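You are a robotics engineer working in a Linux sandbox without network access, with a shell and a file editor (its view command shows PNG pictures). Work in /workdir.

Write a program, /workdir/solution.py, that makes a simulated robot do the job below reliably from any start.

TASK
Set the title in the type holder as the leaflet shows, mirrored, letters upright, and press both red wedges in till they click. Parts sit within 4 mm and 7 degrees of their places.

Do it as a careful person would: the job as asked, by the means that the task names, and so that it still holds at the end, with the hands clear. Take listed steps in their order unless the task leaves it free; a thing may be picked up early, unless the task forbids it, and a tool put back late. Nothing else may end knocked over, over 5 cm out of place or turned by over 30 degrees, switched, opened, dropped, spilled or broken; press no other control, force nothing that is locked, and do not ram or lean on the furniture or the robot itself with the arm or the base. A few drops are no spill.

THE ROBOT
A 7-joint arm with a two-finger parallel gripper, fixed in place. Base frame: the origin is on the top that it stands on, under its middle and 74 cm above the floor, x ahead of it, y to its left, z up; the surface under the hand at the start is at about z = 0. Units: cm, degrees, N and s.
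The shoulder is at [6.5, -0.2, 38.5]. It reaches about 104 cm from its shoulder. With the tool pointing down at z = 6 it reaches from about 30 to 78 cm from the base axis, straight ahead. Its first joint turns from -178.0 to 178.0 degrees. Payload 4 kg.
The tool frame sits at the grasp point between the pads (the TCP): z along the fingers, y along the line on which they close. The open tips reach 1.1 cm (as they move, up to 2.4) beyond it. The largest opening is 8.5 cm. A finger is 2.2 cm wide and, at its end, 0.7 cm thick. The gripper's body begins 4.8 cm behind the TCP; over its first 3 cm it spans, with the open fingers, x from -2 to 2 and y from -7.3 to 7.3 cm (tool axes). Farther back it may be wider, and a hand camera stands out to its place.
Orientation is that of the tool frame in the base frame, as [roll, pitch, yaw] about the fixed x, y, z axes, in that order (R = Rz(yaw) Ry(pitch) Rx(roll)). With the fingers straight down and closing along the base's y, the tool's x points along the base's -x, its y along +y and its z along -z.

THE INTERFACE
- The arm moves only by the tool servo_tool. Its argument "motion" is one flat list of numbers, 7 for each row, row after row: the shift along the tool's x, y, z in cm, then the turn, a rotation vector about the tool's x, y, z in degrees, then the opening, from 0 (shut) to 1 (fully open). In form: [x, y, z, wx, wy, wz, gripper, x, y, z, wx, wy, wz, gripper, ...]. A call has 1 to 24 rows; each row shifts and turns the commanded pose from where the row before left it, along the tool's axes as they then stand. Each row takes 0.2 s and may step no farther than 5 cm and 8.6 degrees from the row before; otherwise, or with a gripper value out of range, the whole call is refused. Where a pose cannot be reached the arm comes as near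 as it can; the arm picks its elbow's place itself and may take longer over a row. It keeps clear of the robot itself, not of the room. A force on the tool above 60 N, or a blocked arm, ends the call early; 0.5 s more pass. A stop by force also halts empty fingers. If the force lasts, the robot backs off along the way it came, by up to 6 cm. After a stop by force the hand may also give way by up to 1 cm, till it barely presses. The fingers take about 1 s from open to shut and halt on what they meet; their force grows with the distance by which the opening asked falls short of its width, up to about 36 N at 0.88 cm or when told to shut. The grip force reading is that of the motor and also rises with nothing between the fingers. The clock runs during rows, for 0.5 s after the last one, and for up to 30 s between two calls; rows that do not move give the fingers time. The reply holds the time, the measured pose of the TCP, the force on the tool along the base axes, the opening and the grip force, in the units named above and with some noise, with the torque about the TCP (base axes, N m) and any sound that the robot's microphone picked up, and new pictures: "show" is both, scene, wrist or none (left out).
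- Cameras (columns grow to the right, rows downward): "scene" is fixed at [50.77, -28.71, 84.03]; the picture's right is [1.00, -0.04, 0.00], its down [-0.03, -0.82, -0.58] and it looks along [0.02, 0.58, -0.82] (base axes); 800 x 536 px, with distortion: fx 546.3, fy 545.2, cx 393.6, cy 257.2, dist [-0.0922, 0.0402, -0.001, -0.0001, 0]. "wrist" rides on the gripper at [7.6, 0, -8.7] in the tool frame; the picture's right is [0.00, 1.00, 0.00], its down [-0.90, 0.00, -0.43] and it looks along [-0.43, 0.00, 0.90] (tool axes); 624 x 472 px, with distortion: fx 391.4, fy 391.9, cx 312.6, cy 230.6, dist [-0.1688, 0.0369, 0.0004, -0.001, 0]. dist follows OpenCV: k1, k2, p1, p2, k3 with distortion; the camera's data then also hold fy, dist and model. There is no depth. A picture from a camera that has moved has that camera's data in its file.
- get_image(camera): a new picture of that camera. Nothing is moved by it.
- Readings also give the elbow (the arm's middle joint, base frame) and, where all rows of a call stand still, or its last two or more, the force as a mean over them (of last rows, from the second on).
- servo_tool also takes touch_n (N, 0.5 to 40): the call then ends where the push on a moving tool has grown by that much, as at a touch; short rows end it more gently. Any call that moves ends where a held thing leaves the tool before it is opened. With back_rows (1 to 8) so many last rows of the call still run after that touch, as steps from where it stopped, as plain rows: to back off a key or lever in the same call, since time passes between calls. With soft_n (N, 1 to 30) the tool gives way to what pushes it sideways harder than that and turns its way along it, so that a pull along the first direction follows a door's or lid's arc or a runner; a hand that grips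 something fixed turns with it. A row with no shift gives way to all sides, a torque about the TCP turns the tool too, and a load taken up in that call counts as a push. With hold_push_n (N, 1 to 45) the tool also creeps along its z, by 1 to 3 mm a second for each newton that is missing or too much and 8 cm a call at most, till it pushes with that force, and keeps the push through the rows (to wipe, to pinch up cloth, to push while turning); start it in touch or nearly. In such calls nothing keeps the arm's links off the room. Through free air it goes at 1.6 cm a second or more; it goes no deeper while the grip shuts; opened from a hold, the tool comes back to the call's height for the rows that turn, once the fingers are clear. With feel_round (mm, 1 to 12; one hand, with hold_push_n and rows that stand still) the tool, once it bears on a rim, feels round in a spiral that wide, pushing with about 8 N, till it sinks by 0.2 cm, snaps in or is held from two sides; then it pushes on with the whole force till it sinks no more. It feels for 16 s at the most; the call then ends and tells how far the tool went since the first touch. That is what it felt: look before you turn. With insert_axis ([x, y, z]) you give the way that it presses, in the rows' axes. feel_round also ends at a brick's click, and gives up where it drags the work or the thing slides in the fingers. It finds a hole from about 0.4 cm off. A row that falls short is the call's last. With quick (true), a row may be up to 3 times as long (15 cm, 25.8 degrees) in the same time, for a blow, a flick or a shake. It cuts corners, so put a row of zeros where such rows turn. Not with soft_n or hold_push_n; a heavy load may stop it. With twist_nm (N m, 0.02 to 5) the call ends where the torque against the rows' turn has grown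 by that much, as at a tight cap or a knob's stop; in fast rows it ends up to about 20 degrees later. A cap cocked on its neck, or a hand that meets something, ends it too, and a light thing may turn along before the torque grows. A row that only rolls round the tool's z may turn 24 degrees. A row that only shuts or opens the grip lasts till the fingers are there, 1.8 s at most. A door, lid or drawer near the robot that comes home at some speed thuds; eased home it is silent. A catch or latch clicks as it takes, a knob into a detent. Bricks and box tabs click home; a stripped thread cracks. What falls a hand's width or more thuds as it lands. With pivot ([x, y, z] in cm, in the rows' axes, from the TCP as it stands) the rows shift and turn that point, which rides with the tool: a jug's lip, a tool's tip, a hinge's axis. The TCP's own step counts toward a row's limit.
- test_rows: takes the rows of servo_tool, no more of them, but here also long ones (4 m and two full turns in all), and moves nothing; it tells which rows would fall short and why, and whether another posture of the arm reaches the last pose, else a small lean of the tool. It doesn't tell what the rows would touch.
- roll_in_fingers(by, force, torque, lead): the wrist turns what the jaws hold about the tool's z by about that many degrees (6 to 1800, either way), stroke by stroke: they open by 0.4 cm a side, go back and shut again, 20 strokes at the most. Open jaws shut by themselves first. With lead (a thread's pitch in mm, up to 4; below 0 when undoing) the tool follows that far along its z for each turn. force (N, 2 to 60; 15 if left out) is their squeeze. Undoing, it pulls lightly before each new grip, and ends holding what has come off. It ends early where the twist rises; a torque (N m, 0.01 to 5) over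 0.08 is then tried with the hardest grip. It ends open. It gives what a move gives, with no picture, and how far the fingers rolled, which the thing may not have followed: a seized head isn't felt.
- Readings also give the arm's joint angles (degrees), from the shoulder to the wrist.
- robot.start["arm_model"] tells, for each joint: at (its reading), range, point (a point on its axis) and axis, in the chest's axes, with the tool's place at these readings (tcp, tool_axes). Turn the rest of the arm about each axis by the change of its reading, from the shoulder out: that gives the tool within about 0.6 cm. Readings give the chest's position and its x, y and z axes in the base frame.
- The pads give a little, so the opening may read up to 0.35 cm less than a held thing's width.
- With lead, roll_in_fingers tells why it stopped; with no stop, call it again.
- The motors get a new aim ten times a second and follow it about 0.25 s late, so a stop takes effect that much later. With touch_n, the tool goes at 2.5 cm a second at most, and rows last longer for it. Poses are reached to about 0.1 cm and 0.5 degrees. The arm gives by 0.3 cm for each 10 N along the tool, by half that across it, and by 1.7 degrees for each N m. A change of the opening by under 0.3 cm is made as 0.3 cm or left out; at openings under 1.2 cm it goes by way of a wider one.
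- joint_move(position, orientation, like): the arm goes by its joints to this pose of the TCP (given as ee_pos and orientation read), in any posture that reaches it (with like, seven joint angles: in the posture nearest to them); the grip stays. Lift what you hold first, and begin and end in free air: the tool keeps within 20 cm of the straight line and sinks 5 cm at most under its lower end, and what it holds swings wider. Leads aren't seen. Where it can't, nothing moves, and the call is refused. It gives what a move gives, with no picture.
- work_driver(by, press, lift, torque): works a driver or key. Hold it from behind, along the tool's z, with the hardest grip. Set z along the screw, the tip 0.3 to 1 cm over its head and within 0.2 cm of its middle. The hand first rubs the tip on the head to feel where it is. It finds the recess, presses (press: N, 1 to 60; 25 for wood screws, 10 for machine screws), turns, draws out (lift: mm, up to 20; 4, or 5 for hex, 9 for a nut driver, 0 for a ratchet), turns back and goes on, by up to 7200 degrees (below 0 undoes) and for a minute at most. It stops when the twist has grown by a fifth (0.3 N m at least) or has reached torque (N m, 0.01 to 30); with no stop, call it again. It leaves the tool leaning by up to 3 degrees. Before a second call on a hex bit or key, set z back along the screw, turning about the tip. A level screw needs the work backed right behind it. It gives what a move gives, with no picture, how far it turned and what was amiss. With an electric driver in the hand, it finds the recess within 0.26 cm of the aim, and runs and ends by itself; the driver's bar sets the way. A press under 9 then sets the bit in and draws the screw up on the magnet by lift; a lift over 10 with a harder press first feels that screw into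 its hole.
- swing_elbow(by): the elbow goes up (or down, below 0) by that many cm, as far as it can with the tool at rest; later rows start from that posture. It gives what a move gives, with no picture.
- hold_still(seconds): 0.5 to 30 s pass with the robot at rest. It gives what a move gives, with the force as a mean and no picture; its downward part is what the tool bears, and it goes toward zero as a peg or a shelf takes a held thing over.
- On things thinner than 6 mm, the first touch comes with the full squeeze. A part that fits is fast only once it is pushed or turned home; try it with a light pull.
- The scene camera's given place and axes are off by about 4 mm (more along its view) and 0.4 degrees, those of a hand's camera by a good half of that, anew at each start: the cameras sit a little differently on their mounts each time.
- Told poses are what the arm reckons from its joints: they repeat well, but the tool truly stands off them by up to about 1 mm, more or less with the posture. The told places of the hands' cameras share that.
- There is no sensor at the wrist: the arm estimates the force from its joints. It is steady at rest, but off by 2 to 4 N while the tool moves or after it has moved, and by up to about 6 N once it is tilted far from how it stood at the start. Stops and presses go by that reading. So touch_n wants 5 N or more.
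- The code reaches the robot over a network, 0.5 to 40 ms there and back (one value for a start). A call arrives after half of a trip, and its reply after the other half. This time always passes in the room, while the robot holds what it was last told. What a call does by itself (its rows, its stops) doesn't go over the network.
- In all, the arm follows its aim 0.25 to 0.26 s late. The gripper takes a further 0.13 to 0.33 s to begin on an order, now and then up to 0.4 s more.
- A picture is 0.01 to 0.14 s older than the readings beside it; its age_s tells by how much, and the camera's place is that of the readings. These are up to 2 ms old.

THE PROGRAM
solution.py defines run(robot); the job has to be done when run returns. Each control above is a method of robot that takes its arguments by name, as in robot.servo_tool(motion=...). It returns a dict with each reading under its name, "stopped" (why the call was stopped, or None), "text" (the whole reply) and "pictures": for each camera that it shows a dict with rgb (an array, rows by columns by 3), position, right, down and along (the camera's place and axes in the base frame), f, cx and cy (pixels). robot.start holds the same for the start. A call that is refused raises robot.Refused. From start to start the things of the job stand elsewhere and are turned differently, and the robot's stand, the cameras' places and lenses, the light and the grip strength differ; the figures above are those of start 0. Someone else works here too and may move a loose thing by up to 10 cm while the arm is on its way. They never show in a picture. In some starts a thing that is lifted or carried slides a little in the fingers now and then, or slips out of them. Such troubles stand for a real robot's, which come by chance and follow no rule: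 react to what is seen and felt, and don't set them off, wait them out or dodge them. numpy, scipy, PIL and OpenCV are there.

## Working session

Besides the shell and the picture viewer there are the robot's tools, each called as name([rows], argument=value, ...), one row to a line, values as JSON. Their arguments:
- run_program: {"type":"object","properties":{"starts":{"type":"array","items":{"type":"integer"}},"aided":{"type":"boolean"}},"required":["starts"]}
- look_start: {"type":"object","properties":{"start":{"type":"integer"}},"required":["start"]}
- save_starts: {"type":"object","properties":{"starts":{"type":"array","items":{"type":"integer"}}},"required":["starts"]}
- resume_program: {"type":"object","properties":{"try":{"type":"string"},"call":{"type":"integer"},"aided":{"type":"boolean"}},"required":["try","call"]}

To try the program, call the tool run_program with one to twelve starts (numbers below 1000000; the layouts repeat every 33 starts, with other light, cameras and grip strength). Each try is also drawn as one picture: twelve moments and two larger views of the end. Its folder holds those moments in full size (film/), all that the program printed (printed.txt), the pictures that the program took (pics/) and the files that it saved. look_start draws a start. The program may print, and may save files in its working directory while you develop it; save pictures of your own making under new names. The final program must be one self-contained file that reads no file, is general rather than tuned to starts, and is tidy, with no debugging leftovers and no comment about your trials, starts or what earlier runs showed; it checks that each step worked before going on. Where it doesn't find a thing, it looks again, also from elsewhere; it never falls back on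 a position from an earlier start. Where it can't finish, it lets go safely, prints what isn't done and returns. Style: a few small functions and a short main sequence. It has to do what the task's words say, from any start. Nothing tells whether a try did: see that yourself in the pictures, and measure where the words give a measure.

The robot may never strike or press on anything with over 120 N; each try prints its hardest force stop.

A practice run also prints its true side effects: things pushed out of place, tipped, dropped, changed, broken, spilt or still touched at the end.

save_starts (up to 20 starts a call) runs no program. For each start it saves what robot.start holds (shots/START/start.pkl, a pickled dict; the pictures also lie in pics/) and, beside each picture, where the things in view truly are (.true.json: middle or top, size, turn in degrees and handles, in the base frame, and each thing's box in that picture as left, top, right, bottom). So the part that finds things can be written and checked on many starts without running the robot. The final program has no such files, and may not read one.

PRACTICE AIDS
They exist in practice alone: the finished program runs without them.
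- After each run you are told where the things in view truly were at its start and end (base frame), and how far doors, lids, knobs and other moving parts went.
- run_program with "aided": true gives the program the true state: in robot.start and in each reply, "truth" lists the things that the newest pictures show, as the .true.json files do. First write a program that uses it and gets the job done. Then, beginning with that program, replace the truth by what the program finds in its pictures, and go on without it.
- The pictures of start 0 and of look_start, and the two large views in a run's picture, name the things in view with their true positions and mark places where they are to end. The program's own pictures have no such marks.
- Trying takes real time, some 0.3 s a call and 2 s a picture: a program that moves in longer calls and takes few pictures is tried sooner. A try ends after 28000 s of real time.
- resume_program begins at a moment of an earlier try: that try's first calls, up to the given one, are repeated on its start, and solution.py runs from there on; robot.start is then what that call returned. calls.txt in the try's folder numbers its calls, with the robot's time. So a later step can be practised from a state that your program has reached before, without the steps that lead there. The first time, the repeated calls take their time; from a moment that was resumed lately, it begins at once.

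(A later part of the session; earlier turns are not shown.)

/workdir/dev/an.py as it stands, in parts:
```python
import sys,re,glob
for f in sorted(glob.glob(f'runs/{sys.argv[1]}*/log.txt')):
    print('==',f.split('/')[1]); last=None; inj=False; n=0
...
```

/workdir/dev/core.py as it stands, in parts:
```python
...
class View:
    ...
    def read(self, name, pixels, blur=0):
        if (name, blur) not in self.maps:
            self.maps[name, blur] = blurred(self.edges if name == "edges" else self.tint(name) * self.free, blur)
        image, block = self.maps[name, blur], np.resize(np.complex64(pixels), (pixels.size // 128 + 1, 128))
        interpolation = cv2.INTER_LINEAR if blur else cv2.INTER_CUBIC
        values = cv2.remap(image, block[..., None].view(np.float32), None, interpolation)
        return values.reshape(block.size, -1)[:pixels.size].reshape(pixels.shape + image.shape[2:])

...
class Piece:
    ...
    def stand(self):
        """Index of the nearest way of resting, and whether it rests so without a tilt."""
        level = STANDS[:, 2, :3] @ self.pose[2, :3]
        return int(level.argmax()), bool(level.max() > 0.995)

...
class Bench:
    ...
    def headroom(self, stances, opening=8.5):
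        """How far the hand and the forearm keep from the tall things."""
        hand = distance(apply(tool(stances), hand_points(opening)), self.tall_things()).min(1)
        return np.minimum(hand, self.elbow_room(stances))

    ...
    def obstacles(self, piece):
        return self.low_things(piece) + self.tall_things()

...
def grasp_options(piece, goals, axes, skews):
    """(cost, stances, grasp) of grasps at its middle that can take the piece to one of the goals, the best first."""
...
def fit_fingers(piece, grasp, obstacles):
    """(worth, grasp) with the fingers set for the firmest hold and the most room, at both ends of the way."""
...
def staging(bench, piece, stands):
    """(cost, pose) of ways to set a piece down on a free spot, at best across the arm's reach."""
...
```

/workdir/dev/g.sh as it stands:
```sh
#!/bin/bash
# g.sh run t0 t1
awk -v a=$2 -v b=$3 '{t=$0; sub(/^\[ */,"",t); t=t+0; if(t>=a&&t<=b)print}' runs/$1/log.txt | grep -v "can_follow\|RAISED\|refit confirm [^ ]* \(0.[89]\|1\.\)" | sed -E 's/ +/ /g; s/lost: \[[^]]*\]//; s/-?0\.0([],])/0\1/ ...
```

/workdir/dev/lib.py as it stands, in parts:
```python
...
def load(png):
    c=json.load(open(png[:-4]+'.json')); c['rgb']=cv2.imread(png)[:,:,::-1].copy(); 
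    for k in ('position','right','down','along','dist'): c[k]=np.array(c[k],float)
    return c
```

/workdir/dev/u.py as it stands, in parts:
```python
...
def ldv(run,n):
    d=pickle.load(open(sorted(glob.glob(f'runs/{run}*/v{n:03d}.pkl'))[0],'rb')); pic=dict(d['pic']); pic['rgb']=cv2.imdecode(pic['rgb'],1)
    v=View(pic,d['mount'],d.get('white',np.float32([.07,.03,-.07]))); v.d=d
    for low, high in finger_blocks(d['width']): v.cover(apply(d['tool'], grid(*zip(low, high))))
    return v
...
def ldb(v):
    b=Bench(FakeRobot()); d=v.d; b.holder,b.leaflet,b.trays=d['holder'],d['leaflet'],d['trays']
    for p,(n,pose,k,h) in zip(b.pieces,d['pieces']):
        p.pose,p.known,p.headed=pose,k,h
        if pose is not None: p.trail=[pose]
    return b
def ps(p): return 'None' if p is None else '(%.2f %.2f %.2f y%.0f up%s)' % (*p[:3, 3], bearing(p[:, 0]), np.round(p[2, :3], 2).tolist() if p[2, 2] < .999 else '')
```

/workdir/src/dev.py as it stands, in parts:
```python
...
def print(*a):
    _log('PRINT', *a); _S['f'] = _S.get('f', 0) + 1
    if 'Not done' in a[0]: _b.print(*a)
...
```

```bash
cd /workdir; grep -H "END\|LEANT\|NEAR" runs/033*/log.txt | sed 's/runs\/033_start//; s/\/log.txt//' | cut -c1-200; head -30 runs/033_start210/log.txt | cut -c1-260
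```

```text
113:[2454 v214] END real 4616s [] unwinds 6 lowest elbow 34.21 nearest 12.6
210:[  69 v0] END real 249s [] unwinds None lowest elbow 76.89 nearest 35.0
264:[ 549 v60] send NEAR 7.9 [73. 46. 10.  2. 45.] J[ 70.  88.  74.  60. -68.  33. -17.] E[22. 39. 39.] 
264:[1458 v148] END real 2978s [] unwinds 1 lowest elbow 33.5 nearest 7.9
266:[1614 v161] END real 3242s [] unwinds 2 lowest elbow 40.5 nearest 11.6
267:[2336 v211] END real 4567s [] unwinds 6 lowest elbow 39.39 nearest 16.6
270:[ 639 v64] send NEAR 7.8 [ 85.  22.  10. -17.  45.] J[ 50.  88.  73.  58. -67.  33. -17.] E[34. 31. 39.] 
270:[1781 v181] END real 3444s [] unwinds 5 lowest elbow 34.42 nearest 7.8
277:[ 686 v72] send NEAR 8.0 [76. 41. 10. -2. 45.] J[ 64.  84.  66.  61. -58.  28. -20.] E[25. 37. 42.] 
277:[1755 v166] END real 3632s [] unwinds 3 lowest elbow 33.5 nearest 8.0
282:[2364 v224] END real 4548s [] unwinds 7 lowest elbow 33.67 nearest 12.2
286:[1425 v140] END real 2879s [] unwinds 1 lowest elbow 33.11 nearest 17.5
287:[1467 v149] END real 2957s [] unwinds 1 lowest elbow 38.98 nearest 15.5
289:[2064 v193] send NEAR 4.6 [ 53. -23.   4. -72.  60.] J[  43.   91.   55.  110.   71.    2. -176.] E[37. 28. 37.] 7s
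289:[2066 v193] send PRINT LEANT  press of base, trunk or arm so far: 38 N [ 54. -22.   4. -72.  60.] J[44.2, 93.7, 56.6, 109.9, 68.7, -0.1, -177.0] E[36.71, 28.7, 35.18] ['the forearm leant on someth
289:[2068 v193] send PRINT LEANT  press of base, trunk or arm so far: 47 N [ 54. -22.   4. -72.  60.] J[44.3, 93.7, 56.7, 109.9, 68.2, -0.2, -176.4] E[36.62, 28.72, 35.2] ['the forearm leant on someth
289:[2068 v193] send PRINT LEANT  press of base, trunk or arm so far: 47 N [ 54. -22.   4. -72.  60.] J[44.4, 93.8, 56.7, 109.9, 68.2, -0.2, -176.4] E[36.62, 28.72, 35.2] ['the forearm leant on someth
289:[2070 v193] send PRINT LEANT  press of base, trunk or arm so far: 47 N [ 53. -23.   9. -72.  60.] J[42.4, 84.0, 56.8, 113.5, 61.6, 2.7, -159.0] E[37.49, 27.7, 42.3] ['the forearm leant on somethin
289:[2183 v208] END real 4233s [' press of base, trunk or arm so far: 47 N'] unwinds 3 lowest elbow 29.52 nearest 4.6
64:[ 890 v76] END real 1785s [] unwinds 1 lowest elbow 47.5 nearest 8.5
[   0 v0] find_holder 1.20 (33.98 41.99 1.20 y161 up) 
[   0 v0] find_leaflet 1.04 (7.15 46.08 13.20 y83 up[0.0, 0.87, 0.5]) 
[   2 v0] PRINT M: it found no way there; nothing moved
[   2 v0] find_holder 1.20 (33.97 41.99 1.20 y161 up) 
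[   2 v0] find_leaflet 1.03 (7.16 46.08 13.20 y83 up[0.0, 0.87, 0.5]) 
[   5 v0] PRINT M: it found no way there; nothing moved
[   5 v0] find_holder 1.20 (33.97 41.99 1.20 y161 up) 
[   5 v0] find_leaflet 1.03 (7.15 46.08 13.20 y83 up[-0.0, 0.87, 0.5]) 
[   7 v0] PRINT M: it found no way there; nothing moved
[   7 v0] find_holder 1.20 (33.98 41.99 1.20 y161 up) 
[   7 v0] find_leaflet 1.03 (7.14 46.08 13.20 y83 up[0.0, 0.87, 0.5]) 
[  10 v0] PRINT M: it found no way there; nothing moved
[  10 v0] find_holder 1.20 (33.97 41.99 1.20 y161 up) 
[  10 v0] find_leaflet 1.03 (7.15 46.08 13.20 y83 up[0.0, 0.87, 0.5]) 
[  12 v0] PRINT M: it found no way there; nothing moved
[  12 v0] find_holder 1.20 (33.97 41.99 1.20 y161 up) 
[  12 v0] find_leaflet 1.03 (7.14 46.08 13.20 y83 up[0.0, 0.87, 0.5]) 
[  14 v0] PRINT M: it found no way there; nothing moved
[  14 v0] find_holder 1.20 (33.98 41.99 1.20 y161 up) 4s
[  14 v0] find_leaflet 1.03 (7.15 46.08 13.20 y83 up[0.0, 0.87, 0.5]) 
[  17 v0] PRINT M: it found no way there; nothing moved
[  17 v0] find_holder 1.20 (33.98 41.99 1.20 y161 up) 3s
[  17 v0] find_leaflet 1.03 (7.15 46.08 13.20 y83 up[0.0, 0.87, 0.5]) 
[  19 v0] PRINT M: it found no way there; nothing moved
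[  19 v0] find_holder 1.20 (33.97 41.99 1.20 y161 up) 
[  19 v0] find_leaflet 1.03 (7.15 46.08 13.20 y83 up[0.0, 0.87, 0.5]) 
[  21 v0] PRINT M: it found no way there; nothing moved
[  21 v0] find_holder 1.20 (33.97 41.99 1.20 y161 up) 3s
[  21 v0] find_leaflet 1.03 (7.15 46.08 13.20 y83 up[0.0, 0.87, 0.5]) 
[  24 v0] PRINT M: it found no way there; nothing moved
```

```bash
cd /workdir && dev/g.sh 033_start64 100 420 | head -70
```

```text
[ 108 v13] note 6 (34.90 -8.22 1.90 y-106 up) headed=True fit 0.75 TRUE d[-0. 0.02 0. ] y-105 t0 
[ 108 v13] note 0 (22.68 -6.24 1.90 y-96 up) headed=True fit 0.79 TRUE d[-0.08 -0.06 0. ] y-96 t0 
[ 108 v13] note 2 (33.25 -18.48 1.90 y-93 up) headed=True fit 0.66 TRUE d[-0.05 -0.02 0. ] y-94 t0 
[ 108 v13] note 5 (28.79 -7.21 1.90 y-103 up) headed=True fit 0.73 
[ 108 v13] note 2 (27.97 -12.36 1.90 y-96 up) headed=True fit 0.67 TRUE d[-0.07 -0.04 0. ] y-97 t0 
[ 108 v13] note wedge (21.81 -11.36 2.20 y-100 up) headed=False fit 1.39 TRUE d[-0.01 -0.04 -0. ] y-99 t0 
[ 108 v13] note spacer (34.08 -13.36 1.75 y-97 up) headed=True fit 0.68 TRUE d[-0.08 -0.04 0.05] y-96 t0 
[ 108 v13] note spacer (27.12 -17.51 1.75 y-106 up) headed=True fit 0.63 TRUE d[-0.02 0.01 0.05] y-105 t0 
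[ 108 v13] note wedge (21.68 -24.26 0.70 y-48 up[1.0, 0, 0]) headed=False fit 1.21 TRUE d[ 0.02 -0.04 0. ] y-19 t90 
[ 108 v13] survey [ 28.28 -12.65] r13  112s
[ 108 v13] plan_grasp M w1.8+1.4 held[0. 0. 2.68] [ 40. 24. 5. 83. -10.] -> [ 34. 3. 5. 62. -10.] 
[ 138 v14] pick M w1.79 J[ 25 49 -23 104 36 43 12] 43s
[ 153 v16] insert M known=True off[-0.04 0.01 0. ] J[ 7 39 -10 132 41 21 7] 33s
[ 153 v16] plan_grasp I w1.8+1.4 held[0.8 0. 2.18] [ 34. 26. 4. -94. 0.] -> [ 34. 5. 5. -118. 0.] 
[ 171 v17] pick I w1.79 J[ 57 42 20 120 -34 24 -104] 27s
[ 174 v17] INJECTED I 7 [ 34.7 5.1 9.8 -117.5 0.1]
[ 175 v17] PRINT I: it slipped out of the fingers
[ 186 v20] note I (35.14 6.46 2.44 y-28 up[0.71, -0.71, 0]) headed=True fit 1.38 TRUE d[-0.04 0.04 -0.04] y-28 t90 
[ 186 v20] survey [34.32 4.41] r8  23s
[ 186 v20] plan_grasp I w1.0+2.4 held[-0.1 -0. 3.28] [ 36. 8. 5. 62. -30.] -> [ 13. 44. 3. -13. 60.] 6s
[ 208 v21] PRINT I: the fingers did not close on it
[ 221 v24] note I (35.17 6.28 2.48 y-27 up[0.8, -0.6, -0.01]) headed=False fit 1.30 TRUE d[ 0.03 0.02 -0.08] y-28 t90 
[ 221 v24] survey [35.14 6.46] r8  23s
[ 221 v24] plan_grasp I w1.8+1.7 held[-0. 0. 2.48] [35. 6. 5. 61. 0.] -> [ 16. 43. 3. -13. 1.] 18s
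[ 254 v25] PRINT I: the fingers did not close on it
[ 267 v28] note I (35.11 6.21 2.52 y-26 up[0.79, -0.61, -0.02]) headed=True fit 1.32 TRUE d[-0.01 0.09 -0.12] y-28 t90 
[ 267 v28] survey [35.17 6.28] r8  26s
[ 267 v28] plan_grasp I w1.8+1.7 held[-0.9 0. 2.88] [ 36. 8. 5. -119. 60.] -> [ 18. 43. 3. -13. -32.] 6s
[ 293 v29] PRINT I: the fingers did not close on it
[ 311 v32] note I (35.15 6.19 2.50 y-26 up[0.8, -0.6, -0.03]) headed=True fit 1.33 TRUE d[-0.05 0.11 -0.1 ] y-28 t90 
[ 311 v32] survey [35.11 6.21] r8  26s
[ 311 v32] plan_grasp I w1.8+1.7 held[-1.1 0. 2.58] [ 36. 8. 5. -120. 60.] -> [ 18. 43. 3. -13. -32.] 4s
[ 346 v33] PRINT I: the fingers did not close on it
[ 364 v36] note I (35.17 6.24 2.45 y-28 up[0.81, -0.59, 0]) headed=True fit 1.34 TRUE d[-0.07 0.06 -0.05] y-28 t90 
[ 364 v36] survey [35.15 6.19] r8  29s
[ 364 v36] plan_grasp I w1.8+1.6 held[-0.9 0. 2.98] [ 36. 8. 5. -118. 60.] -> [ 18. 44. 4. 32. -30.] 4s
[ 399 v37] PRINT I: the fingers did not close on it
[ 417 v40] note I (35.16 6.23 2.50 y-28 up[0.8, -0.59, -0.01]) headed=True fit 1.33 TRUE d[-0.06 0.07 -0.1 ] y-28 t90 
[ 417 v40] survey [35.17 6.24] r8  29s
[ 417 v40] plan_grasp I w1.8+1.7 held[-1.2 0. 2.38] [ 36. 8. 5. -119. 60.] -> [ 18. 44. 3. 32. -31.] 
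```

```bash
cd /workdir && head -5 runs/033_start210/calls.txt runs/028_start210/calls.txt; head -4 runs/028_start210/log.txt; python - <<'E'
import pickle,glob
import numpy as np
for n in range(198,232):
    try: d=pickle.load(open(f'shots/{n}/start.pkl','rb'))
    except Exception as e: continue
    print(n,d['ee_pos'],d['orientation'],d['joint angles'])
E
dev/g.sh 033_start289 2020 2085; cat dev/v.py
```

```text
==> runs/033_start210/calls.txt <==
1 2.5 s servo_tool
2 4.9 s servo_tool
3 7.2 s servo_tool
4 9.5 s servo_tool
5 11.8 s servo_tool

==> runs/028_start210/calls.txt <==
1 2.6 s servo_tool
2 7.1 s joint_move
3 7.2 s test_rows
4 8.6 s servo_tool
5 9.3 s servo_tool
[   0 v0] find_holder 1.20 (33.97 41.99 1.20 y161 up) 
[   0 v0] find_leaflet 1.03 (7.14 46.08 13.20 y83 up[0.0, 0.87, 0.5]) 
[   7 v0] unwind 56 8s
[   9 v1] find_holder 1.57 (34.80 42.30 1.20 y160 up) 
200 [51.65, 16.89, 34.19] [179.9, 0.0, 179.9] [-6.9, 34.5, -46.4, 81.9, 25.2, 74.2, 138.7]
201 [16.24, 43.08, 35.34] [179.9, 0.0, 180.0] [73.2, 21.0, -4.6, 90.5, 1.8, 68.4, 101.9]
202 [37.67, -31.4, 27.23] [180.0, 0.0, 180.0] [-41.0, 26.4, 5.6, 98.5, -3.1, 55.2, -132.2]
203 [26.4, 47.47, 30.93] [180.0, 0.0, -180.0] [69.5, 32.5, 4.8, 80.1, -2.8, 67.6, 115.6]
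204 [49.38, 10.51, 28.34] [-179.9, 0.1, -179.9] [-19.5, 36.0, -52.5, 96.0, 31.4, 63.9, 138.1]
205 [26.36, -38.66, 24.74] [-179.8, 0.0, -179.9] [-58.5, 27.4, 5.5, 102.4, -3.3, 50.1, -114.4]
206 [48.77, 15.38, 28.64] [180.0, 0.0, -180.0] [-7.7, 33.1, -42.6, 94.3, 24.7, 62.3, 138.1]
207 [45.67, 22.42, 27.08] [-179.9, -0.1, 179.9] [11.6, 30.7, -26.6, 95.6, 15.7, 57.6, 136.4]
208 [52.85, -12.57, 25.19] [-179.9, 0.1, -180.0] [10.6, 36.8, 41.4, 93.2, -27.0, 60.3, -141.3]
209 [49.28, 27.92, 31.26] [179.9, 0.0, -179.9] [20.9, 33.9, -19.9, 79.5, 11.7, 68.6, 138.0]
210 [-0.78, 45.98, 29.73] [-180.0, 0.0, 179.9] [93.5, 27.2, -7.1, 92.1, 3.7, 60.9, 78.4]
211 [45.12, 9.12, 34.84] [-180.0, 0.1, -180.0] [-31.9, 31.3, -68.9, 97.3, 30.5, 72.8, 136.4]
212 [42.28, 26.73, 28.01] [-180.0, 0.0, 180.0] [22.9, 28.1, -19.5, 96.1, 10.7, 57.6, 133.9]
213 [53.16, -19.92, 25.1] [-180.0, 0.0, 180.0] [-4.1, 37.9, 31.6, 87.2, -21.6, 61.0, -139.2]
214 [45.8, 26.65, 35.44] [-180.0, 0.0, 179.9] [19.6, 27.4, -22.1, 82.6, 10.5, 72.1, 137.3]
215 [45.09, 9.1, 35.4] [180.0, 0.0, -180.0] [-19.3, 21.3, -44.2, 96.9, 15.8, 68.2, 151.1]
216 [24.51, 34.25, 30.19] [179.9, 0.1, -179.9] [56.9, 17.8, -5.9, 105.9, 2.2, 56.2, 116.4]
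217 [51.97, 15.96, 30.21] [180.0, 0.0, 180.0] [-7.1, 36.3, -43.9, 86.3, 26.3, 68.0, 138.9]
218 [45.02, 15.13, 27.22] [-180.0, 0.0, 180.0] [-6.6, 29.2, -39.9, 102.5, 22.1, 56.3, 137.8]
219 [51.05, 18.79, 24.86] [180.0, 0.0, -180.0] [1.3, 38.1, -34.7, 90.7, 24.2, 58.9, 137.1]
220 [51.91, -15.99, 35.0] [-180.0, 0.0, 180.0] [9.0, 31.3, 46.7, 83.4, -23.0, 75.3, -140.6]
221 [45.01, 9.55, 35.42] [180.0, 0.0, -180.0] [-18.5, 21.2, -43.9, 96.9, 15.6, 68.2, 150.6]
222 [41.32, 35.24, 27.38] [-180.0, -0.1, 179.9] [42.4, 32.7, -3.8, 87.1, 2.3, 60.3, 133.1]
223 [49.56, -22.14, 35.4] [180.0, -0.1, 179.9] [-8.0, 28.4, 30.6, 81.9, -14.6, 73.8, -140.4]
224 [51.96, 15.86, 24.98] [-180.0, 0.0, 180.0] [-5.0, 39.2, -39.6, 90.9, 27.7, 60.1, 137.7]
225 [12.22, 50.68, 28.99] [179.9, 0.0, -179.9] [77.9, 33.3, -8.2, 83.2, 5.0, 63.8, 93.2]
226 [50.73, 22.93, 27.16] [180.0, 0.0, 180.0] [9.6, 36.5, -28.9, 85.9, 18.9, 62.4, 137.5]
227 [37.85, 26.86, 26.71] [-180.0, 0.0, -179.9] [31.8, 24.3, -11.3, 104.0, 5.8, 52.3, 134.4]
228 [36.18, -28.75, 33.98] [-180.0, 0.0, -180.0] [-40.8, 18.3, 4.0, 97.1, -1.4, 64.7, -134.8]
229 [28.46, 33.28, 28.97] [-180.0, 0.0, -180.0] [50.4, 20.4, -7.2, 104.8, 3.1, 55.0, 121.1]
230 [30.53, 39.75, 29.65] [179.9, 0.0, -180.0] [52.7, 27.6, -8.2, 91.7, 4.3, 60.9, 117.9]
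231 [48.06, 24.5, 31.94] [-180.0, 0.0, -180.0] [12.8, 31.2, -27.8, 84.8, 15.1, 67.7, 137.1]
[2021 v189] put_down wedge (53.99 -24.71 0.71 y-27 up[-1.0, 0, 0]) 22s
[2035 v192] note wedge (54.00 -24.66 0.70 y63 up[-1.0, 0, 0]) headed=False fit 1.40 TRUE d[ 0. -0.04 -0. ] y-117 t90 
[2035 v192] survey [ 53.99 -24.71] r8  24s
[2035 v192] plan_grasp wedge w1.8+1.4 held[-0.2 0. 2.58] [ 53. -26. 3. -117. -30.] -> [ 53. -23. 3. -72. 60.] 
[2050 v193] pick wedge w1.79 J[-43 58 4 80 -39 58 -46] 22s
[2064 v193] send NEAR 4.6 [ 53. -23. 4. -72. 60.] J[ 43. 91. 55. 110. 71. 2. -176.] E[37. 28. 37.] 7s
[2066 v193] send PRINT LEANT press of base, trunk or arm so far: 38 N [ 54. -22. 4. -72. 60.] J[44.2, 93.7, 56.6, 109.9, 68.7, -0.1, -177.0]
[2070 v193] put_down wedge (54.46 -24.47 2.38 y-72 up) 40s
exec(open('dev/core.py').read());exec(open('dev/u.py').read())
ims=[]
for a in sys.argv[1:]:
    run,n,*c=a.split(','); v=ldv(run,int(n)); im=v.picture['rgb'].copy()
    if c:
        p=v.pixels(np.array([[float(x) for x in c]]))[0]; im=cv2.resize(cv2.getRectSubPix(im,(208,157),(p.real,p.imag)),(416,314),interpolation=cv2.INTER_CUBIC)
    else: im=cv2.resize(im,(416,314),interpolation=cv2.INTER_AREA)
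    ims.append(im)
save(ims,3)
```

```bash
cd /workdir && cat > solution.py <<'E'
import numpy as np
from scipy.spatial.transform import Rotation
def run(robot):
    r = robot.servo_tool(motion=[0,0,-3.2,0,0,0,1]*2)
    def jm(h, z=36, yaw=None, like=True):
        yaw = h if yaw is None else yaw
        p=[6+48*np.cos(np.radians(h)),48*np.sin(np.radians(h)),z]
        try:
            r=robot.joint_move(position=p,orientation=[180,0,yaw],**({'like':[h,26,0,84,0,70,0]} if like else {})); print(h,z,yaw,'ok',r['joint angles']); return True
        except robot.Refused as e: print(h,z,yaw,e)
    for a in [(98.4,),(98.4,36,140),(98.4,44),(98.4,),(95,),(90,),(80,),(90,),(98.4,),(105,),(115,)]: jm(*a)
    robot.get_image(camera='scene')
E
python dev/v.py 033_start64,18,35.1,6.4,2.4 033_start64,19,35.1,6.4,2.4 033_start64,20,35.1,6.4,2.4 033_start64,22,35.1,6.4,2.4 033_start64,23,35.1,6.4,2.4 033_start64,29,35.1,6.4,2.4
```

```text
(no output)
```

run_program(starts=[210], aided=true)

```text
start 210: the program ran to its end; ended at 9 s after 13 calls; force stops 0; side effects: none; picture: runs/034_start210/film.png
truly, at the start (base frame, cm): type holder middle [34.7, 42.2, 1.2], turned 161.0 degrees; letter m type middle [22.3, 24.8, 1.9], turned 85.0 degrees; letter i type middle [28.4, 24.0, 1.9], turned 88.0 degrees; letter n type middle [33.9, 18.0, 1.9], turned 85.0 degrees; letter u type middle [27.8, 18.8, 1.9], turned 86.0 degrees; letter t type middle [20.9, 14.5, 1.9], turned 88.0 degrees; letter e type middle [33.2, 12.9, 1.9], turned 79.0 degrees; letter s type middle [21.6, 19.6, 1.9], turned 79.0 degrees; spacer block middle [27.2, 62.3, 1.8], turned 86.0 degrees; figure two type middle [27.8, 67.4, 1.9], turned 88.0 degrees; figure zero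 type middle [38.8, 55.5, 1.9], turned 86.0 degrees; figure two type middle [33.3, 61.5, 1.9], turned 85.0 degrees; figure six type middle [26.5, 57.1, 1.9], turned 77.0 degrees; spacer block middle [34.0, 66.6, 1.8], turned 77.0 degrees; locking wedge middle [39.5, 60.7, 2.2], turned 83.0 degrees; locking wedge middle [39.9, 74.8, 0.7], turned 159.0 degrees
truly, at the end (base frame, cm): type holder middle [34.7, 42.2, 1.2], turned 161.0 degrees; letter m type middle [22.3, 24.8, 1.9], turned 85.0 degrees; letter i type middle [28.4, 24.0, 1.9], turned 88.0 degrees; letter n type middle [33.9, 18.0, 1.9], turned 85.0 degrees; letter u type middle [27.8, 18.8, 1.9], turned 86.0 degrees; letter t type middle [20.9, 14.5, 1.9], turned 88.0 degrees; letter e type middle [33.2, 12.9, 1.9], turned 79.0 degrees; letter s type middle [21.6, 19.6, 1.9], turned 79.0 degrees; spacer block middle [27.2, 62.3, 1.8], turned 86.0 degrees; figure two type middle [27.8, 67.4, 1.9], turned 88.0 degrees; figure zero type middle [38.8, 55.5, 1.9], turned 86.0 degrees; figure two type middle [33.3, 61.5, 1.9], turned 85.0 degrees; figure six type middle [26.5, 57.1, 1.9], turned 77.0 degrees; spacer block middle [34.0, 66.6, 1.8], turned 77.0 degrees; locking wedge middle [39.5, 60.7, 2.2], turned 83.0 degrees; locking wedge middle [39.9, 74.8, 0.7], turned 159.0 degrees
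98.4 36 98.4 it found no way there; nothing moved
98.4 36 140 ok [84.7, 27.3, -21.4, 81.5, 10.1, 73.3, 33.1]
98.4 44 98.4 it found no way there; nothing moved
98.4 36 98.4 it found no way there; nothing moved
95 36 95 it found no way there; nothing moved
90 36 90 ok [89.9, 25.3, 0.2, 82.5, -0.1, 72.1, 0.2]
80 36 80 ok [78.5, 25.3, -2.0, 82.4, 0.9, 72.1, -0.6]
90 36 90 ok [90.4, 25.4, 0.8, 82.4, -0.5, 72.2, 0.6]
98.4 36 98.4 it found no way there; nothing moved
105 36 105 it found no way there; nothing moved
115 36 115 it found no way there; nothing moved
```

View /workdir/dev/m.png

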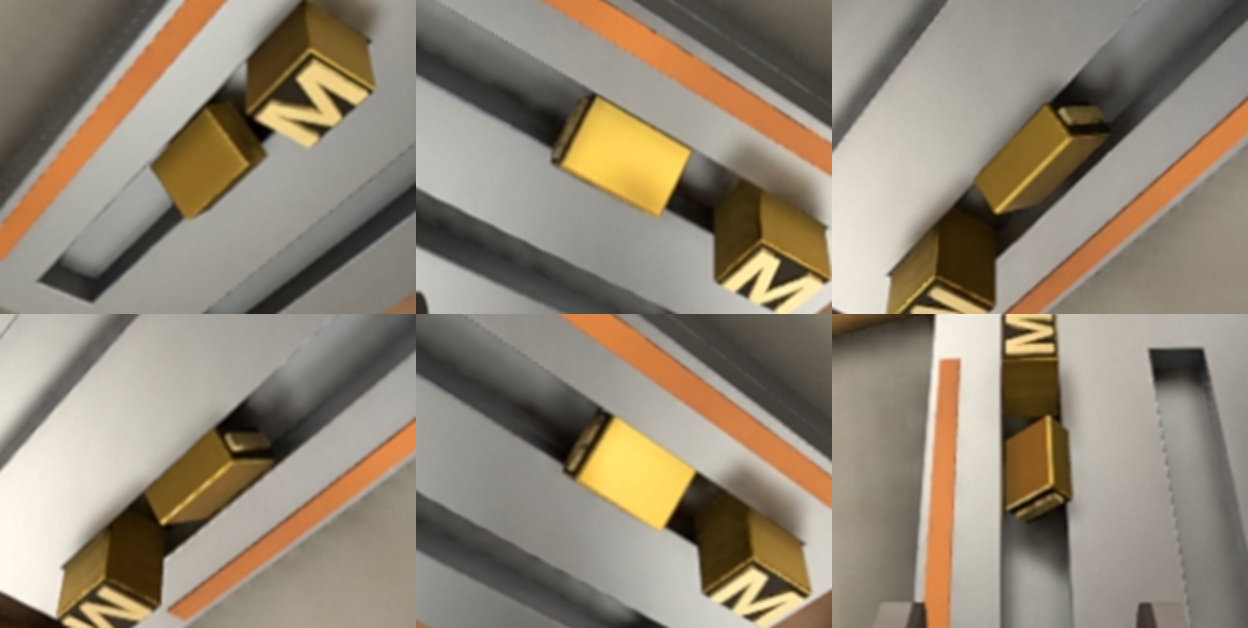

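```bash
cd /workdir && dev/g.sh 033_start64 420 900 | grep -v "note\|survey" | head -30; cat > dev/t.py <<'E'
exec(open('dev/core.py').read());exec(open('dev/u.py').read())
b=ldb(ldv('033_start64',25)); p=b.pieces[1]; print(ps(p.pose),p.stand(),p.headed)
goals=staging(b,p,[p.stand()[0]])
for ax in (0,1,2):
    o=grasp_options(p,goals,(ax,),(0,)); print(ax,len(o))
    for cost,st,g in o[:5]: print('  %.2f'%cost,st[1].round(),st[4].round(),'%.1f'%b.headroom(st,g.widths[0]).min(),'%.2f'%fit_fingers(p,g,b.obstacles(p))[0])
E
python dev/t.py; ls runs/034_start210/pics
```

```text
[ 451 v41] PRINT I: the fingers did not close on it
[ 469 v44] plan_grasp I w1.8+1.7 held[-0.8 0. 3.08] [ 36. 8. 5. -119. 60.] -> [ 18. 44. 4. 32. -32.] 4s
[ 503 v45] PRINT I: the fingers did not close on it
[ 522 v48] plan_grasp I w1.8+1.7 held[-1.1 -0. 2.58] [ 36. 8. 5. -119. 60.] -> [ 16. 45. 3. 77. -32.] 
[ 556 v49] PRINT I: the fingers did not close on it
[ 574 v52] plan_grasp I w1.8+1.7 held[-0.9 0. 2.88] [ 36. 8. 5. -119. 60.] -> [ 15. 45. 3. 122. -31.] 
[ 607 v53] PRINT I: the fingers did not close on it
[ 626 v56] plan_grasp I w1.8+1.7 held[-1. 0. 2.68] [ 36. 8. 5. -120. 60.] -> [ 16. 45. 3. 77. -32.] 3s
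[ 661 v57] PRINT I: the fingers did not close on it
[ 679 v60] plan_grasp I w1.8+1.7 held[-1. 0. 2.78] [ 36. 8. 5. -119. 60.] -> [ 16. 45. 3. 77. -31.] 
[ 714 v61] PRINT I: the fingers did not close on it
[ 732 v64] plan_grasp I w1.8+1.7 held[-1.2 -0. 2.38] [ 36. 7. 5. -119. 60.] -> [ 15. 45. 3. 122. -32.] 
[ 765 v65] PRINT I: the fingers did not close on it
[ 784 v68] plan_grasp I w1.8+1.7 held[-1.1 -0. 2.58] [ 36. 8. 5. -119. 60.] -> [ 16. 45. 3. 77. -32.] 
[ 817 v69] PRINT I: the fingers did not close on it
[ 834 v72] plan_grasp I w1.8+1.7 held[-0.8 0. 3.08] [ 36. 8. 5. -119. 60.] -> [ 14. 44. 4. 167. -31.] 
[ 868 v73] PRINT I: the fingers did not close on it
[ 886 v76] PRINT Not done, as the I could not be set: M I N U T E S wedge; spacer 2 0 2 6 spacer wedge; checking the spare types
[ 890 v76] END real 1785s [] unwinds 1 lowest elbow 47.5 nearest 8.5
(35.17 6.28 2.48 y-27 up[0.8, -0.6, -0.01]) (2, False) False
0 0
1 103
  3.33 [ 36.   7.   5.  61. -30.] [ 17.  43.   3. -13. -29.] 6.9 0.10
  3.42 [ 36.   7.   5.  61. -30.] [ 15.  43.   3. 167. -29.] 6.9 0.10
  3.52 [35.  6.  5. 61.  0.] [ 16.  43.   3. -13.   1.] 8.7 0.92
  3.60 [35.  6.  5. 61.  0.] [ 16.  43.   3. 167.   1.] 8.7 0.92
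  3.60 [ 36.   7.   5.  61. -30.] [ 17.  44.   3.  32. -29.] 6.9 0.10
2 79
  1.45 [ 36.   6.   5. -28. -30.] [16. 43.  3. 77.  7.] 0.5 -inf
  1.47 [ 36.   6.   5. -28. -30.] [ 16.  43.   3. -58.   7.] 0.5 -inf
  1.55 [ 36.   6.   5. 152.  30.] [16. 43.  3. 77. -7.] 2.9 -inf
  1.84 [ 36.   6.   5. -28. -30.] [16. 43.  3. 32.  7.] 0.5 -inf
  1.94 [ 36.   6.   5. 152.  30.] [ 16.  43.   3. 122.  -7.] 2.9 -inf
000_scene.json
000_scene.png
000_wrist.json
000_wrist.png
014_scene.json
014_scene.png
```

View /workdir/runs/034_start210/pics/014_scene.png

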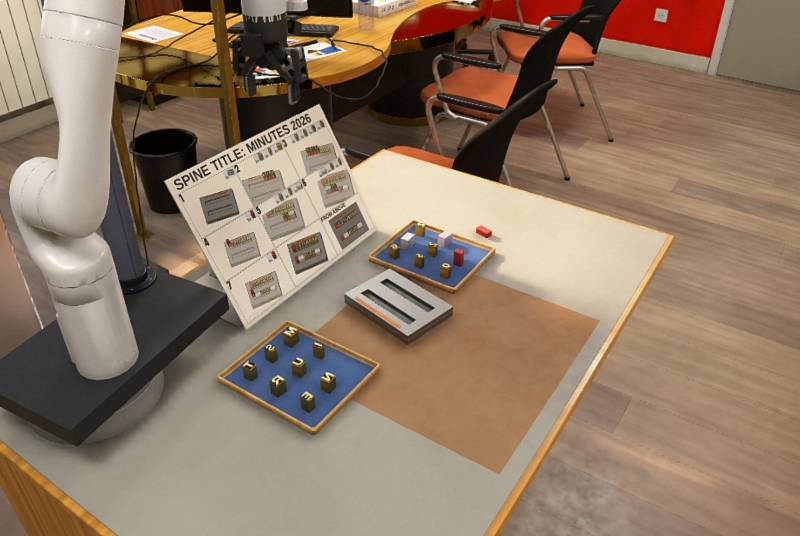

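```bash
cd /workdir && python - <<'E'
import pickle,glob,cv2,numpy as np
d=pickle.load(open('shots/210/start.pkl','rb')); print(d['arm_model'])
ims=[cv2.resize(pickle.load(open(f'shots/{n}/start.pkl','rb'))['pictures']['scene']['rgb'],(320,214),interpolation=cv2.INTER_AREA) for n in range(200,220)]
cv2.imwrite('dev/m.png',np.vstack([np.hstack(ims[i:i+5]) for i in range(0,20,5)])[:,:,::-1])
E
```

```text
{'at': [93.45, 27.21, -7.07, 92.15, 3.68, 60.85, 78.41], 'range': [[-175.0, 175.0], [-126.0, 126.0], [-175.0, 175.0], [2.0, 145.0], [-175.0, 175.0], [-117.0, 117.0], [-175.0, 175.0]], 'point': [[6.0, 0.0, -12.83], [6.54, 0.03, 0.0], [6.59, 9.67, 18.71], [5.39, 19.17, 37.46], [1.11, 36.9, 27.35], [-0.76, 45.96, 22.19], [-0.78, 45.96, 5.45]], 'axis': [[0.0, 0.0, 1.0], [-0.9982, -0.0603, 0.0], [0.0276, -0.4564, -0.8893], [-0.984, -0.1691, 0.0563], [0.1749, -0.8559, 0.4867], [-0.9798, -0.2001, 0.0002], [0.0003, -0.0003, 1.0]], 'slides': [False, False, False, False, False, False, False], 'tcp': [-0.78, 45.97, -8.76], 'tool_axes': [[-1.0, 0.0008, 0.0003], [0.0008, 1.0, 0.0003], [-0.0003, 0.0003, -1.0]]}
```

View /workdir/dev/m.png

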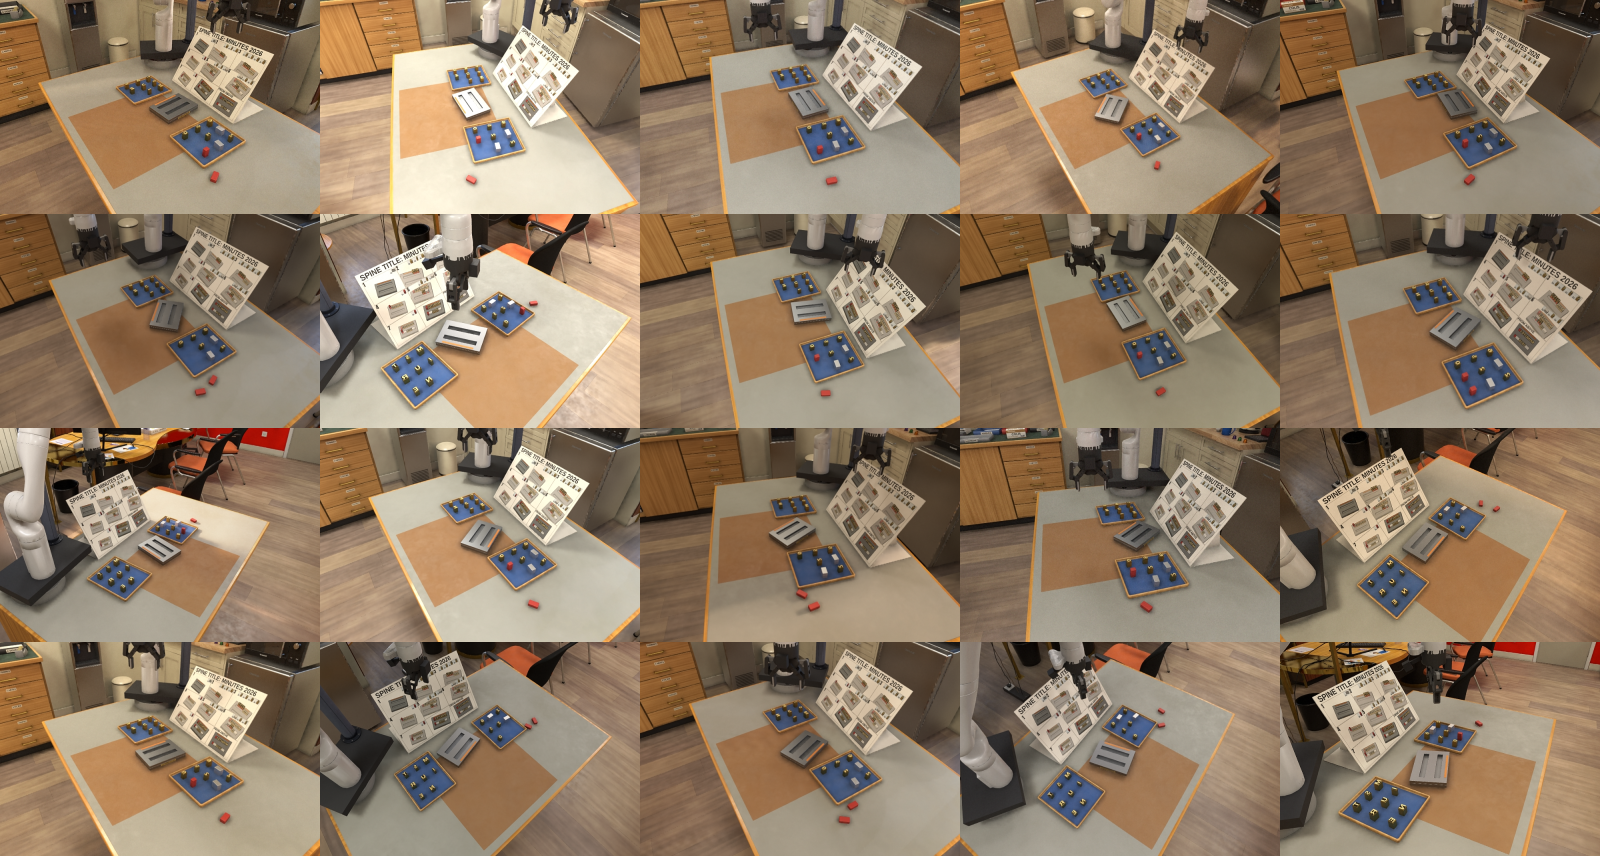

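```bash
cd /workdir && awk '$2>2046 && $2<2072' runs/033_start289/calls.txt; grep "^\[20[56]" runs/033_start289/log.txt | grep can_follow | cut -c1-250; grep -c swing runs/033_*/calls.txt; python dev/an.py 033 | grep -v "210\|no way there" | cut -c1-170 | head -90
```

```text
1287 2046.8 s servo_tool
1288 2048.1 s servo_tool
1289 2049.0 s servo_tool
1290 2050.5 s servo_tool
1291 2050.6 s test_rows
1292 2052.3 s servo_tool
1293 2054.1 s servo_tool
1294 2057.2 s swing_elbow
1295 2058.9 s servo_tool
1296 2059.7 s swing_elbow
1297 2060.5 s swing_elbow
1298 2063.9 s servo_tool
1299 2065.6 s servo_tool
1300 2067.5 s servo_tool
1301 2068.4 s servo_tool
1302 2069.9 s servo_tool
1303 2070.8 s servo_tool
1304 2070.9 s test_rows
runs/033_start113/calls.txt:29
runs/033_start210/calls.txt:0
runs/033_start264/calls.txt:14
runs/033_start266/calls.txt:17
runs/033_start267/calls.txt:19
runs/033_start270/calls.txt:17
runs/033_start277/calls.txt:11
runs/033_start282/calls.txt:19
runs/033_start286/calls.txt:12
runs/033_start287/calls.txt:11
runs/033_start289/calls.txt:34
runs/033_start64/calls.txt:26
== 033_start113
  733 v63 PRINT N: it slipped out of the fingers 
  887 v77 PRINT T: it slipped out of the fingers 
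  1701 v149 PRINT spacer: it slipped out of the fingers 
  2454 v214 END real 4616s [] unwinds 6 lowest elbow 34.21 nearest 12.6 inj12
  68 v0 PRINT Not done, as the M could not be set: M I N U T E S wedge; spacer 2 0 2 6 spacer wedge; checking the spare types 
  69 v0 END real 249s [] unwinds None lowest elbow 76.89 nearest 35.0 
== 033_start264
  308 v32 refit confirm N 0.04 d[-0.12 0.74] 1.4 TRUE d[3.04 5.02 0. ] y57 t0  
  308 v32 PRINT N: it is no longer where it was 
  549 v60 send NEAR 7.9 [73. 46. 10. 2. 45.] J[ 70. 88. 74. 60. -68. 33. -17.] E[22. 39. 39.]  
  1082 v111 refit confirm spacer 0.71 d[0.02 0. ] 0.7 TRUE d[-0.04 -0.01 0.05] y-151 t180  
  1458 v148 END real 2978s [] unwinds 1 lowest elbow 33.5 nearest 7.9 inj10
== 033_start266
  333 v34 PRINT T: it slipped out of the fingers 
  390 v41 refit confirm E -0.03 d[0.46 0.19] -13.4 TRUE d[4.23 4.09 0. ] y27 t0  
  390 v41 PRINT E: it is no longer where it was 
  491 v52 PRINT S: it slipped out of the fingers 
  1614 v161 END real 3242s [] unwinds 2 lowest elbow 40.5 nearest 11.6 inj8
== 033_start267
  228 v24 note I (39.85 16.96 1.13 y69 up[-0.6, 0.8, -0.09]) headed=False fit 1.13 TRUE d[ 0.05 0.24 -0.63] y-28 t90  
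  241 v25 refit confirm I 0.48 d[-1.02 -0.76] -0.3 TRUE d[ 0.61 1.38 -0.63] y-28 t90  
  241 v25 PRINT I: it is no longer where it was 
  295 v29 refit confirm I 0.74 d[ 0. -0.39] 0.0 TRUE d[0.26 0.39 0. ] y-28 t90  
  300 v29 PRINT I: the fingers met something 
  1007 v82 PRINT T: it slipped out of the fingers 
  1336 v118 refit confirm 0 0.73 d[-0.02 -0.11] 1.0 TRUE d[-0.07 0.18 0. ] y63 t0  
  1336 v118 refit confirm 5 0.72 d[ 0.02 -0.11] 0.3  
  1394 v123 PRINT spacer: it slipped out of the fingers 
  1610 v142 PRINT 2: it slipped out of the fingers 
  1911 v174 refit confirm 6 1.07 d[0. 0.12] 0.0 TRUE d[ 0.27 -0.21 -0. ] y9 t90  
  1970 v178 PRINT 6: it slipped out of the fingers 
  2336 v211 END real 4567s [] unwinds 6 lowest elbow 39.39 nearest 16.6 inj12
== 033_start270
  411 v39 PRINT U: it slipped out of the fingers 
  639 v64 send NEAR 7.8 [ 85. 22. 10. -17. 45.] J[ 50. 88. 73. 58. -67. 33. -17.] E[34. 31. 39.]  
  988 v106 refit confirm 5 0.74 d[-0.01 -0. ] -0.1  
  1026 v110 refit confirm 0 0.09 d[-0.53 -0.09] -11.4 TRUE d[ 1.83 -1.43 -0.5 ] y37 t90  
  1026 v110 note 0 (73.44 11.74 1.90 y-140 up[0.0, -0.0, -1.0]) headed=True fit 0.96 TRUE d[ 0.26 -0.34 -0.5 ] y37 t90  
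  1073 v114 refit confirm 0 0.63 d[0.07 0.11] -4.3 TRUE d[ 0.39 -0.37 -0.5 ] y37 t90  
  1073 v114 PRINT 0: it is no longer where it was 
  1781 v181 END real 3444s [] unwinds 5 lowest elbow 34.42 nearest 7.8 inj10
== 033_start277
  304 v34 go touch 1.97 above F[-0.4, -0.4, 1.5] 5s 
  304 v34 PRINT T: the fingers met something 
  686 v72 send NEAR 8.0 [76. 41. 10. -2. 45.] J[ 64. 84. 66. 61. -58. 28. -20.] E[25. 37. 42.]  
  719 v75 go touch 1.40 above F[1.2, 0.7, 1.5] 4s 
  724 v75 go touch 1.39 above F[0.3, -0.4, 0.9] 3s 
  728 v75 go touch 1.41 above F[-0.7, -0.4, 1.6] 5s 
  731 v75 go touch 1.39 above F[0.2, -0.1, 1.3] 3s 
  734 v75 go touch 1.40 above F[0.2, -2.4, 2.5] 4s 
  737 v75 go touch 1.43 above F[0.1, 0.0, 2.2] 4s 
  746 v75 go touch 1.35 above F[-0.1, 0.0, 2.2]  
  1198 v118 PRINT 2: the fingers met something 
  1755 v166 END real 3632s [] unwinds 3 lowest elbow 33.5 nearest 8.0 inj10
== 033_start282
  171 v18 PRINT M: the fingers did not close on it 
  928 v89 refit confirm E 0.09 d[-0.02 -0.42] 4.4 TRUE d[ 1.46 7.33 -0. ] y55 t0  
  928 v89 PRINT E: it is no longer where it was 
  1051 v104 PRINT S: the fingers met something 
  1754 v166 PRINT 2: it slipped out of the fingers 
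  2201 v205 PRINT wedge: it slipped out of the fingers 
  2364 v224 END real 4548s [] unwinds 7 lowest elbow 33.67 nearest 12.2 inj12
== 033_start286
  1425 v140 END real 2879s [] unwinds 1 lowest elbow 33.11 nearest 17.5 inj7
== 033_start287
  1424 v143 refit confirm spacer 0.74 d[-0.19 0.01] -0.4 TRUE d[-0.08 0. 0.05] y21 t0  
  1467 v149 END real 2957s [] unwinds 1 lowest elbow 38.98 nearest 15.5 inj11
== 033_start289
  279 v26 PRINT I: it slipped out of the fingers 
  338 v33 PRINT N: it slipped out of the fingers 
  602 v59 PRINT T: it slipped out of the fingers 
  1739 v163 PRINT spacer: it slipped out of the fingers 
  1960 v182 PRINT wedge: it slipped out of the fingers 
  2064 v193 send NEAR 4.6 [ 53. -23. 4. -72. 60.] J[ 43. 91. 55. 110. 71. 2. -176.] E[37. 28. 37.] 7s 
  2066 v193 send PRINT LEANT press of base, trunk or arm so far: 38 N [ 54. -22. 4. -72. 60.] J[44.2, 93.7, 56.6, 109.9, 68.7, -0.1, -177.0] E[36.71, 28.7, 35.18] 
  2183 v208 END real 4233s [' press of base, trunk or arm so far: 47 N'] unwinds 3 lowest elbow 29.52 nearest 4.6 inj12
== 033_start64
  208 v21 PRINT I: the fingers did not close on it 
  886 v76 PRINT Not done, as the I could not be set: M I N U T E S wedge; spacer 2 0 2 6 spacer wedge; checking the spare types 
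  890 v76 END real 1785s [] unwinds 1 lowest elbow 47.5 nearest 8.5 inj1
```

```bash
cd /workdir && for b in 028 030 033; do echo $b $(python dev/an.py $b | grep -c "slipped") $(cat runs/$b*/log.txt | grep -c "\] pick [^R]"); python dev/an.py $b | awk '/^==/{n=$2} /slipped/{c[n]++} END{for(k in c) printf "%s:%d ", k, c[k]; print ""}'; done; dev/g.sh 033_start277 286 325; dev/g.sh 033_start277 686 790
```

```text
028 8 230
028_start214:1 028_start224:2 028_start282:2 028_start229:1 028_start210:2 
030 13 424
030_start266:3 030_start267:1 030_start277:2 030_start279:2 030_start289:2 030_start270:2 030_start272:1 
033 17 379
033_start270:1 033_start282:2 033_start266:2 033_start113:3 033_start267:4 033_start289:5 
[ 291 v33] note T (48.39 7.07 0.90 y-27 up[0, -1.0, 0]) headed=True fit 1.43 TRUE d[ 0.11 0.13 -0. ] y-27 t90 
[ 291 v33] survey [50.14 9.93] r8  28s
[ 291 v33] plan_grasp T w1.6+0.6 held[-0.4 0. 2.68] [ 49. 9. 3. 63. -30.] -> [59. -7. 3. 85. 60.] 
[ 304 v34] go touch 1.97 above F[-0.4, -0.4, 1.5] 5s
[ 304 v34] PRINT T: the fingers met something
[ 320 v37] note T (48.46 7.19 0.90 y17 up[-1.0, 0, 0]) headed=False fit 1.26 TRUE d[ 0.04 0.01 -0. ] y-27 t90 
[ 320 v37] survey [48.39 7.07] r8  30s
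[ 320 v37] plan_grasp T w1.8+1.4 held[-0.3 0. 2.18] [ 48. 7. 3. -118. 10.] -> [ 59. -5. 3. -95. 10.] 
[ 686 v72] send NEAR 8.0 [76. 41. 10. -2. 45.] J[ 64. 84. 66. 61. -58. 28. -20.] E[25. 37. 42.] 
[ 692 v73] note wedge (81.74 40.55 0.70 y83 up[-1.0, 0, 0]) headed=False fit 1.66 TRUE d[0.06 0.05 0. ] y-97 t90 
[ 692 v73] survey [81.88 40.71] r8  31s
[ 692 v73] plan_grasp wedge w1.8+1.4 held[ 0.7 -0. 2.18] [69. 29. 4. 54. 0.] -> [50. 18. 5. -8. 0.] 
[ 706 v74] pick wedge w1.81 J[ 13 78 -49 38 49 77 9] 26s
[ 715 v75] INJECTED wedge 3 [49.7 18.4 6.8 -8. -0.1]
[ 717 v75] still held?
[ 719 v75] go touch 1.40 above F[1.2, 0.7, 1.5] 4s
[ 721 v75] go touch 0.07 above F[0.5, 0.6, 0.9] 5s
[ 724 v75] go touch 1.39 above F[0.3, -0.4, 0.9] 3s
[ 728 v75] go touch 1.41 above F[-0.7, -0.4, 1.6] 5s
[ 731 v75] go touch 1.39 above F[0.2, -0.1, 1.3] 3s
[ 734 v75] go touch 1.40 above F[0.2, -2.4, 2.5] 4s
[ 737 v75] go touch 1.43 above F[0.1, 0, 2.2] 4s
[ 738 v75] PRINT wedge: it does not go into its slot
[ 746 v75] go touch 1.35 above F[-0.1, 0, 2.2] 
[ 749 v75] put_down wedge (58.75 -4.90 3.05 y-5 up) 23s
[ 769 v78] note wedge (58.86 -4.95 1.70 y-2 up) headed=True fit 1.37 TRUE d[-0.06 0.05 -0. ] y-5 t0 
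[ 769 v78] survey [58.75 -4.9 ] r8  33s
[ 769 v78] plan_grasp wedge w1.8+1.4 held[ 0.7 -0. 2.18] [58. -5. 4. -2. 0.] -> [50. 18. 5. -8. 0.] 
[ 785 v79] pick wedge w1.81 J[-4 50 3 91 -4 39 4] 26s
```

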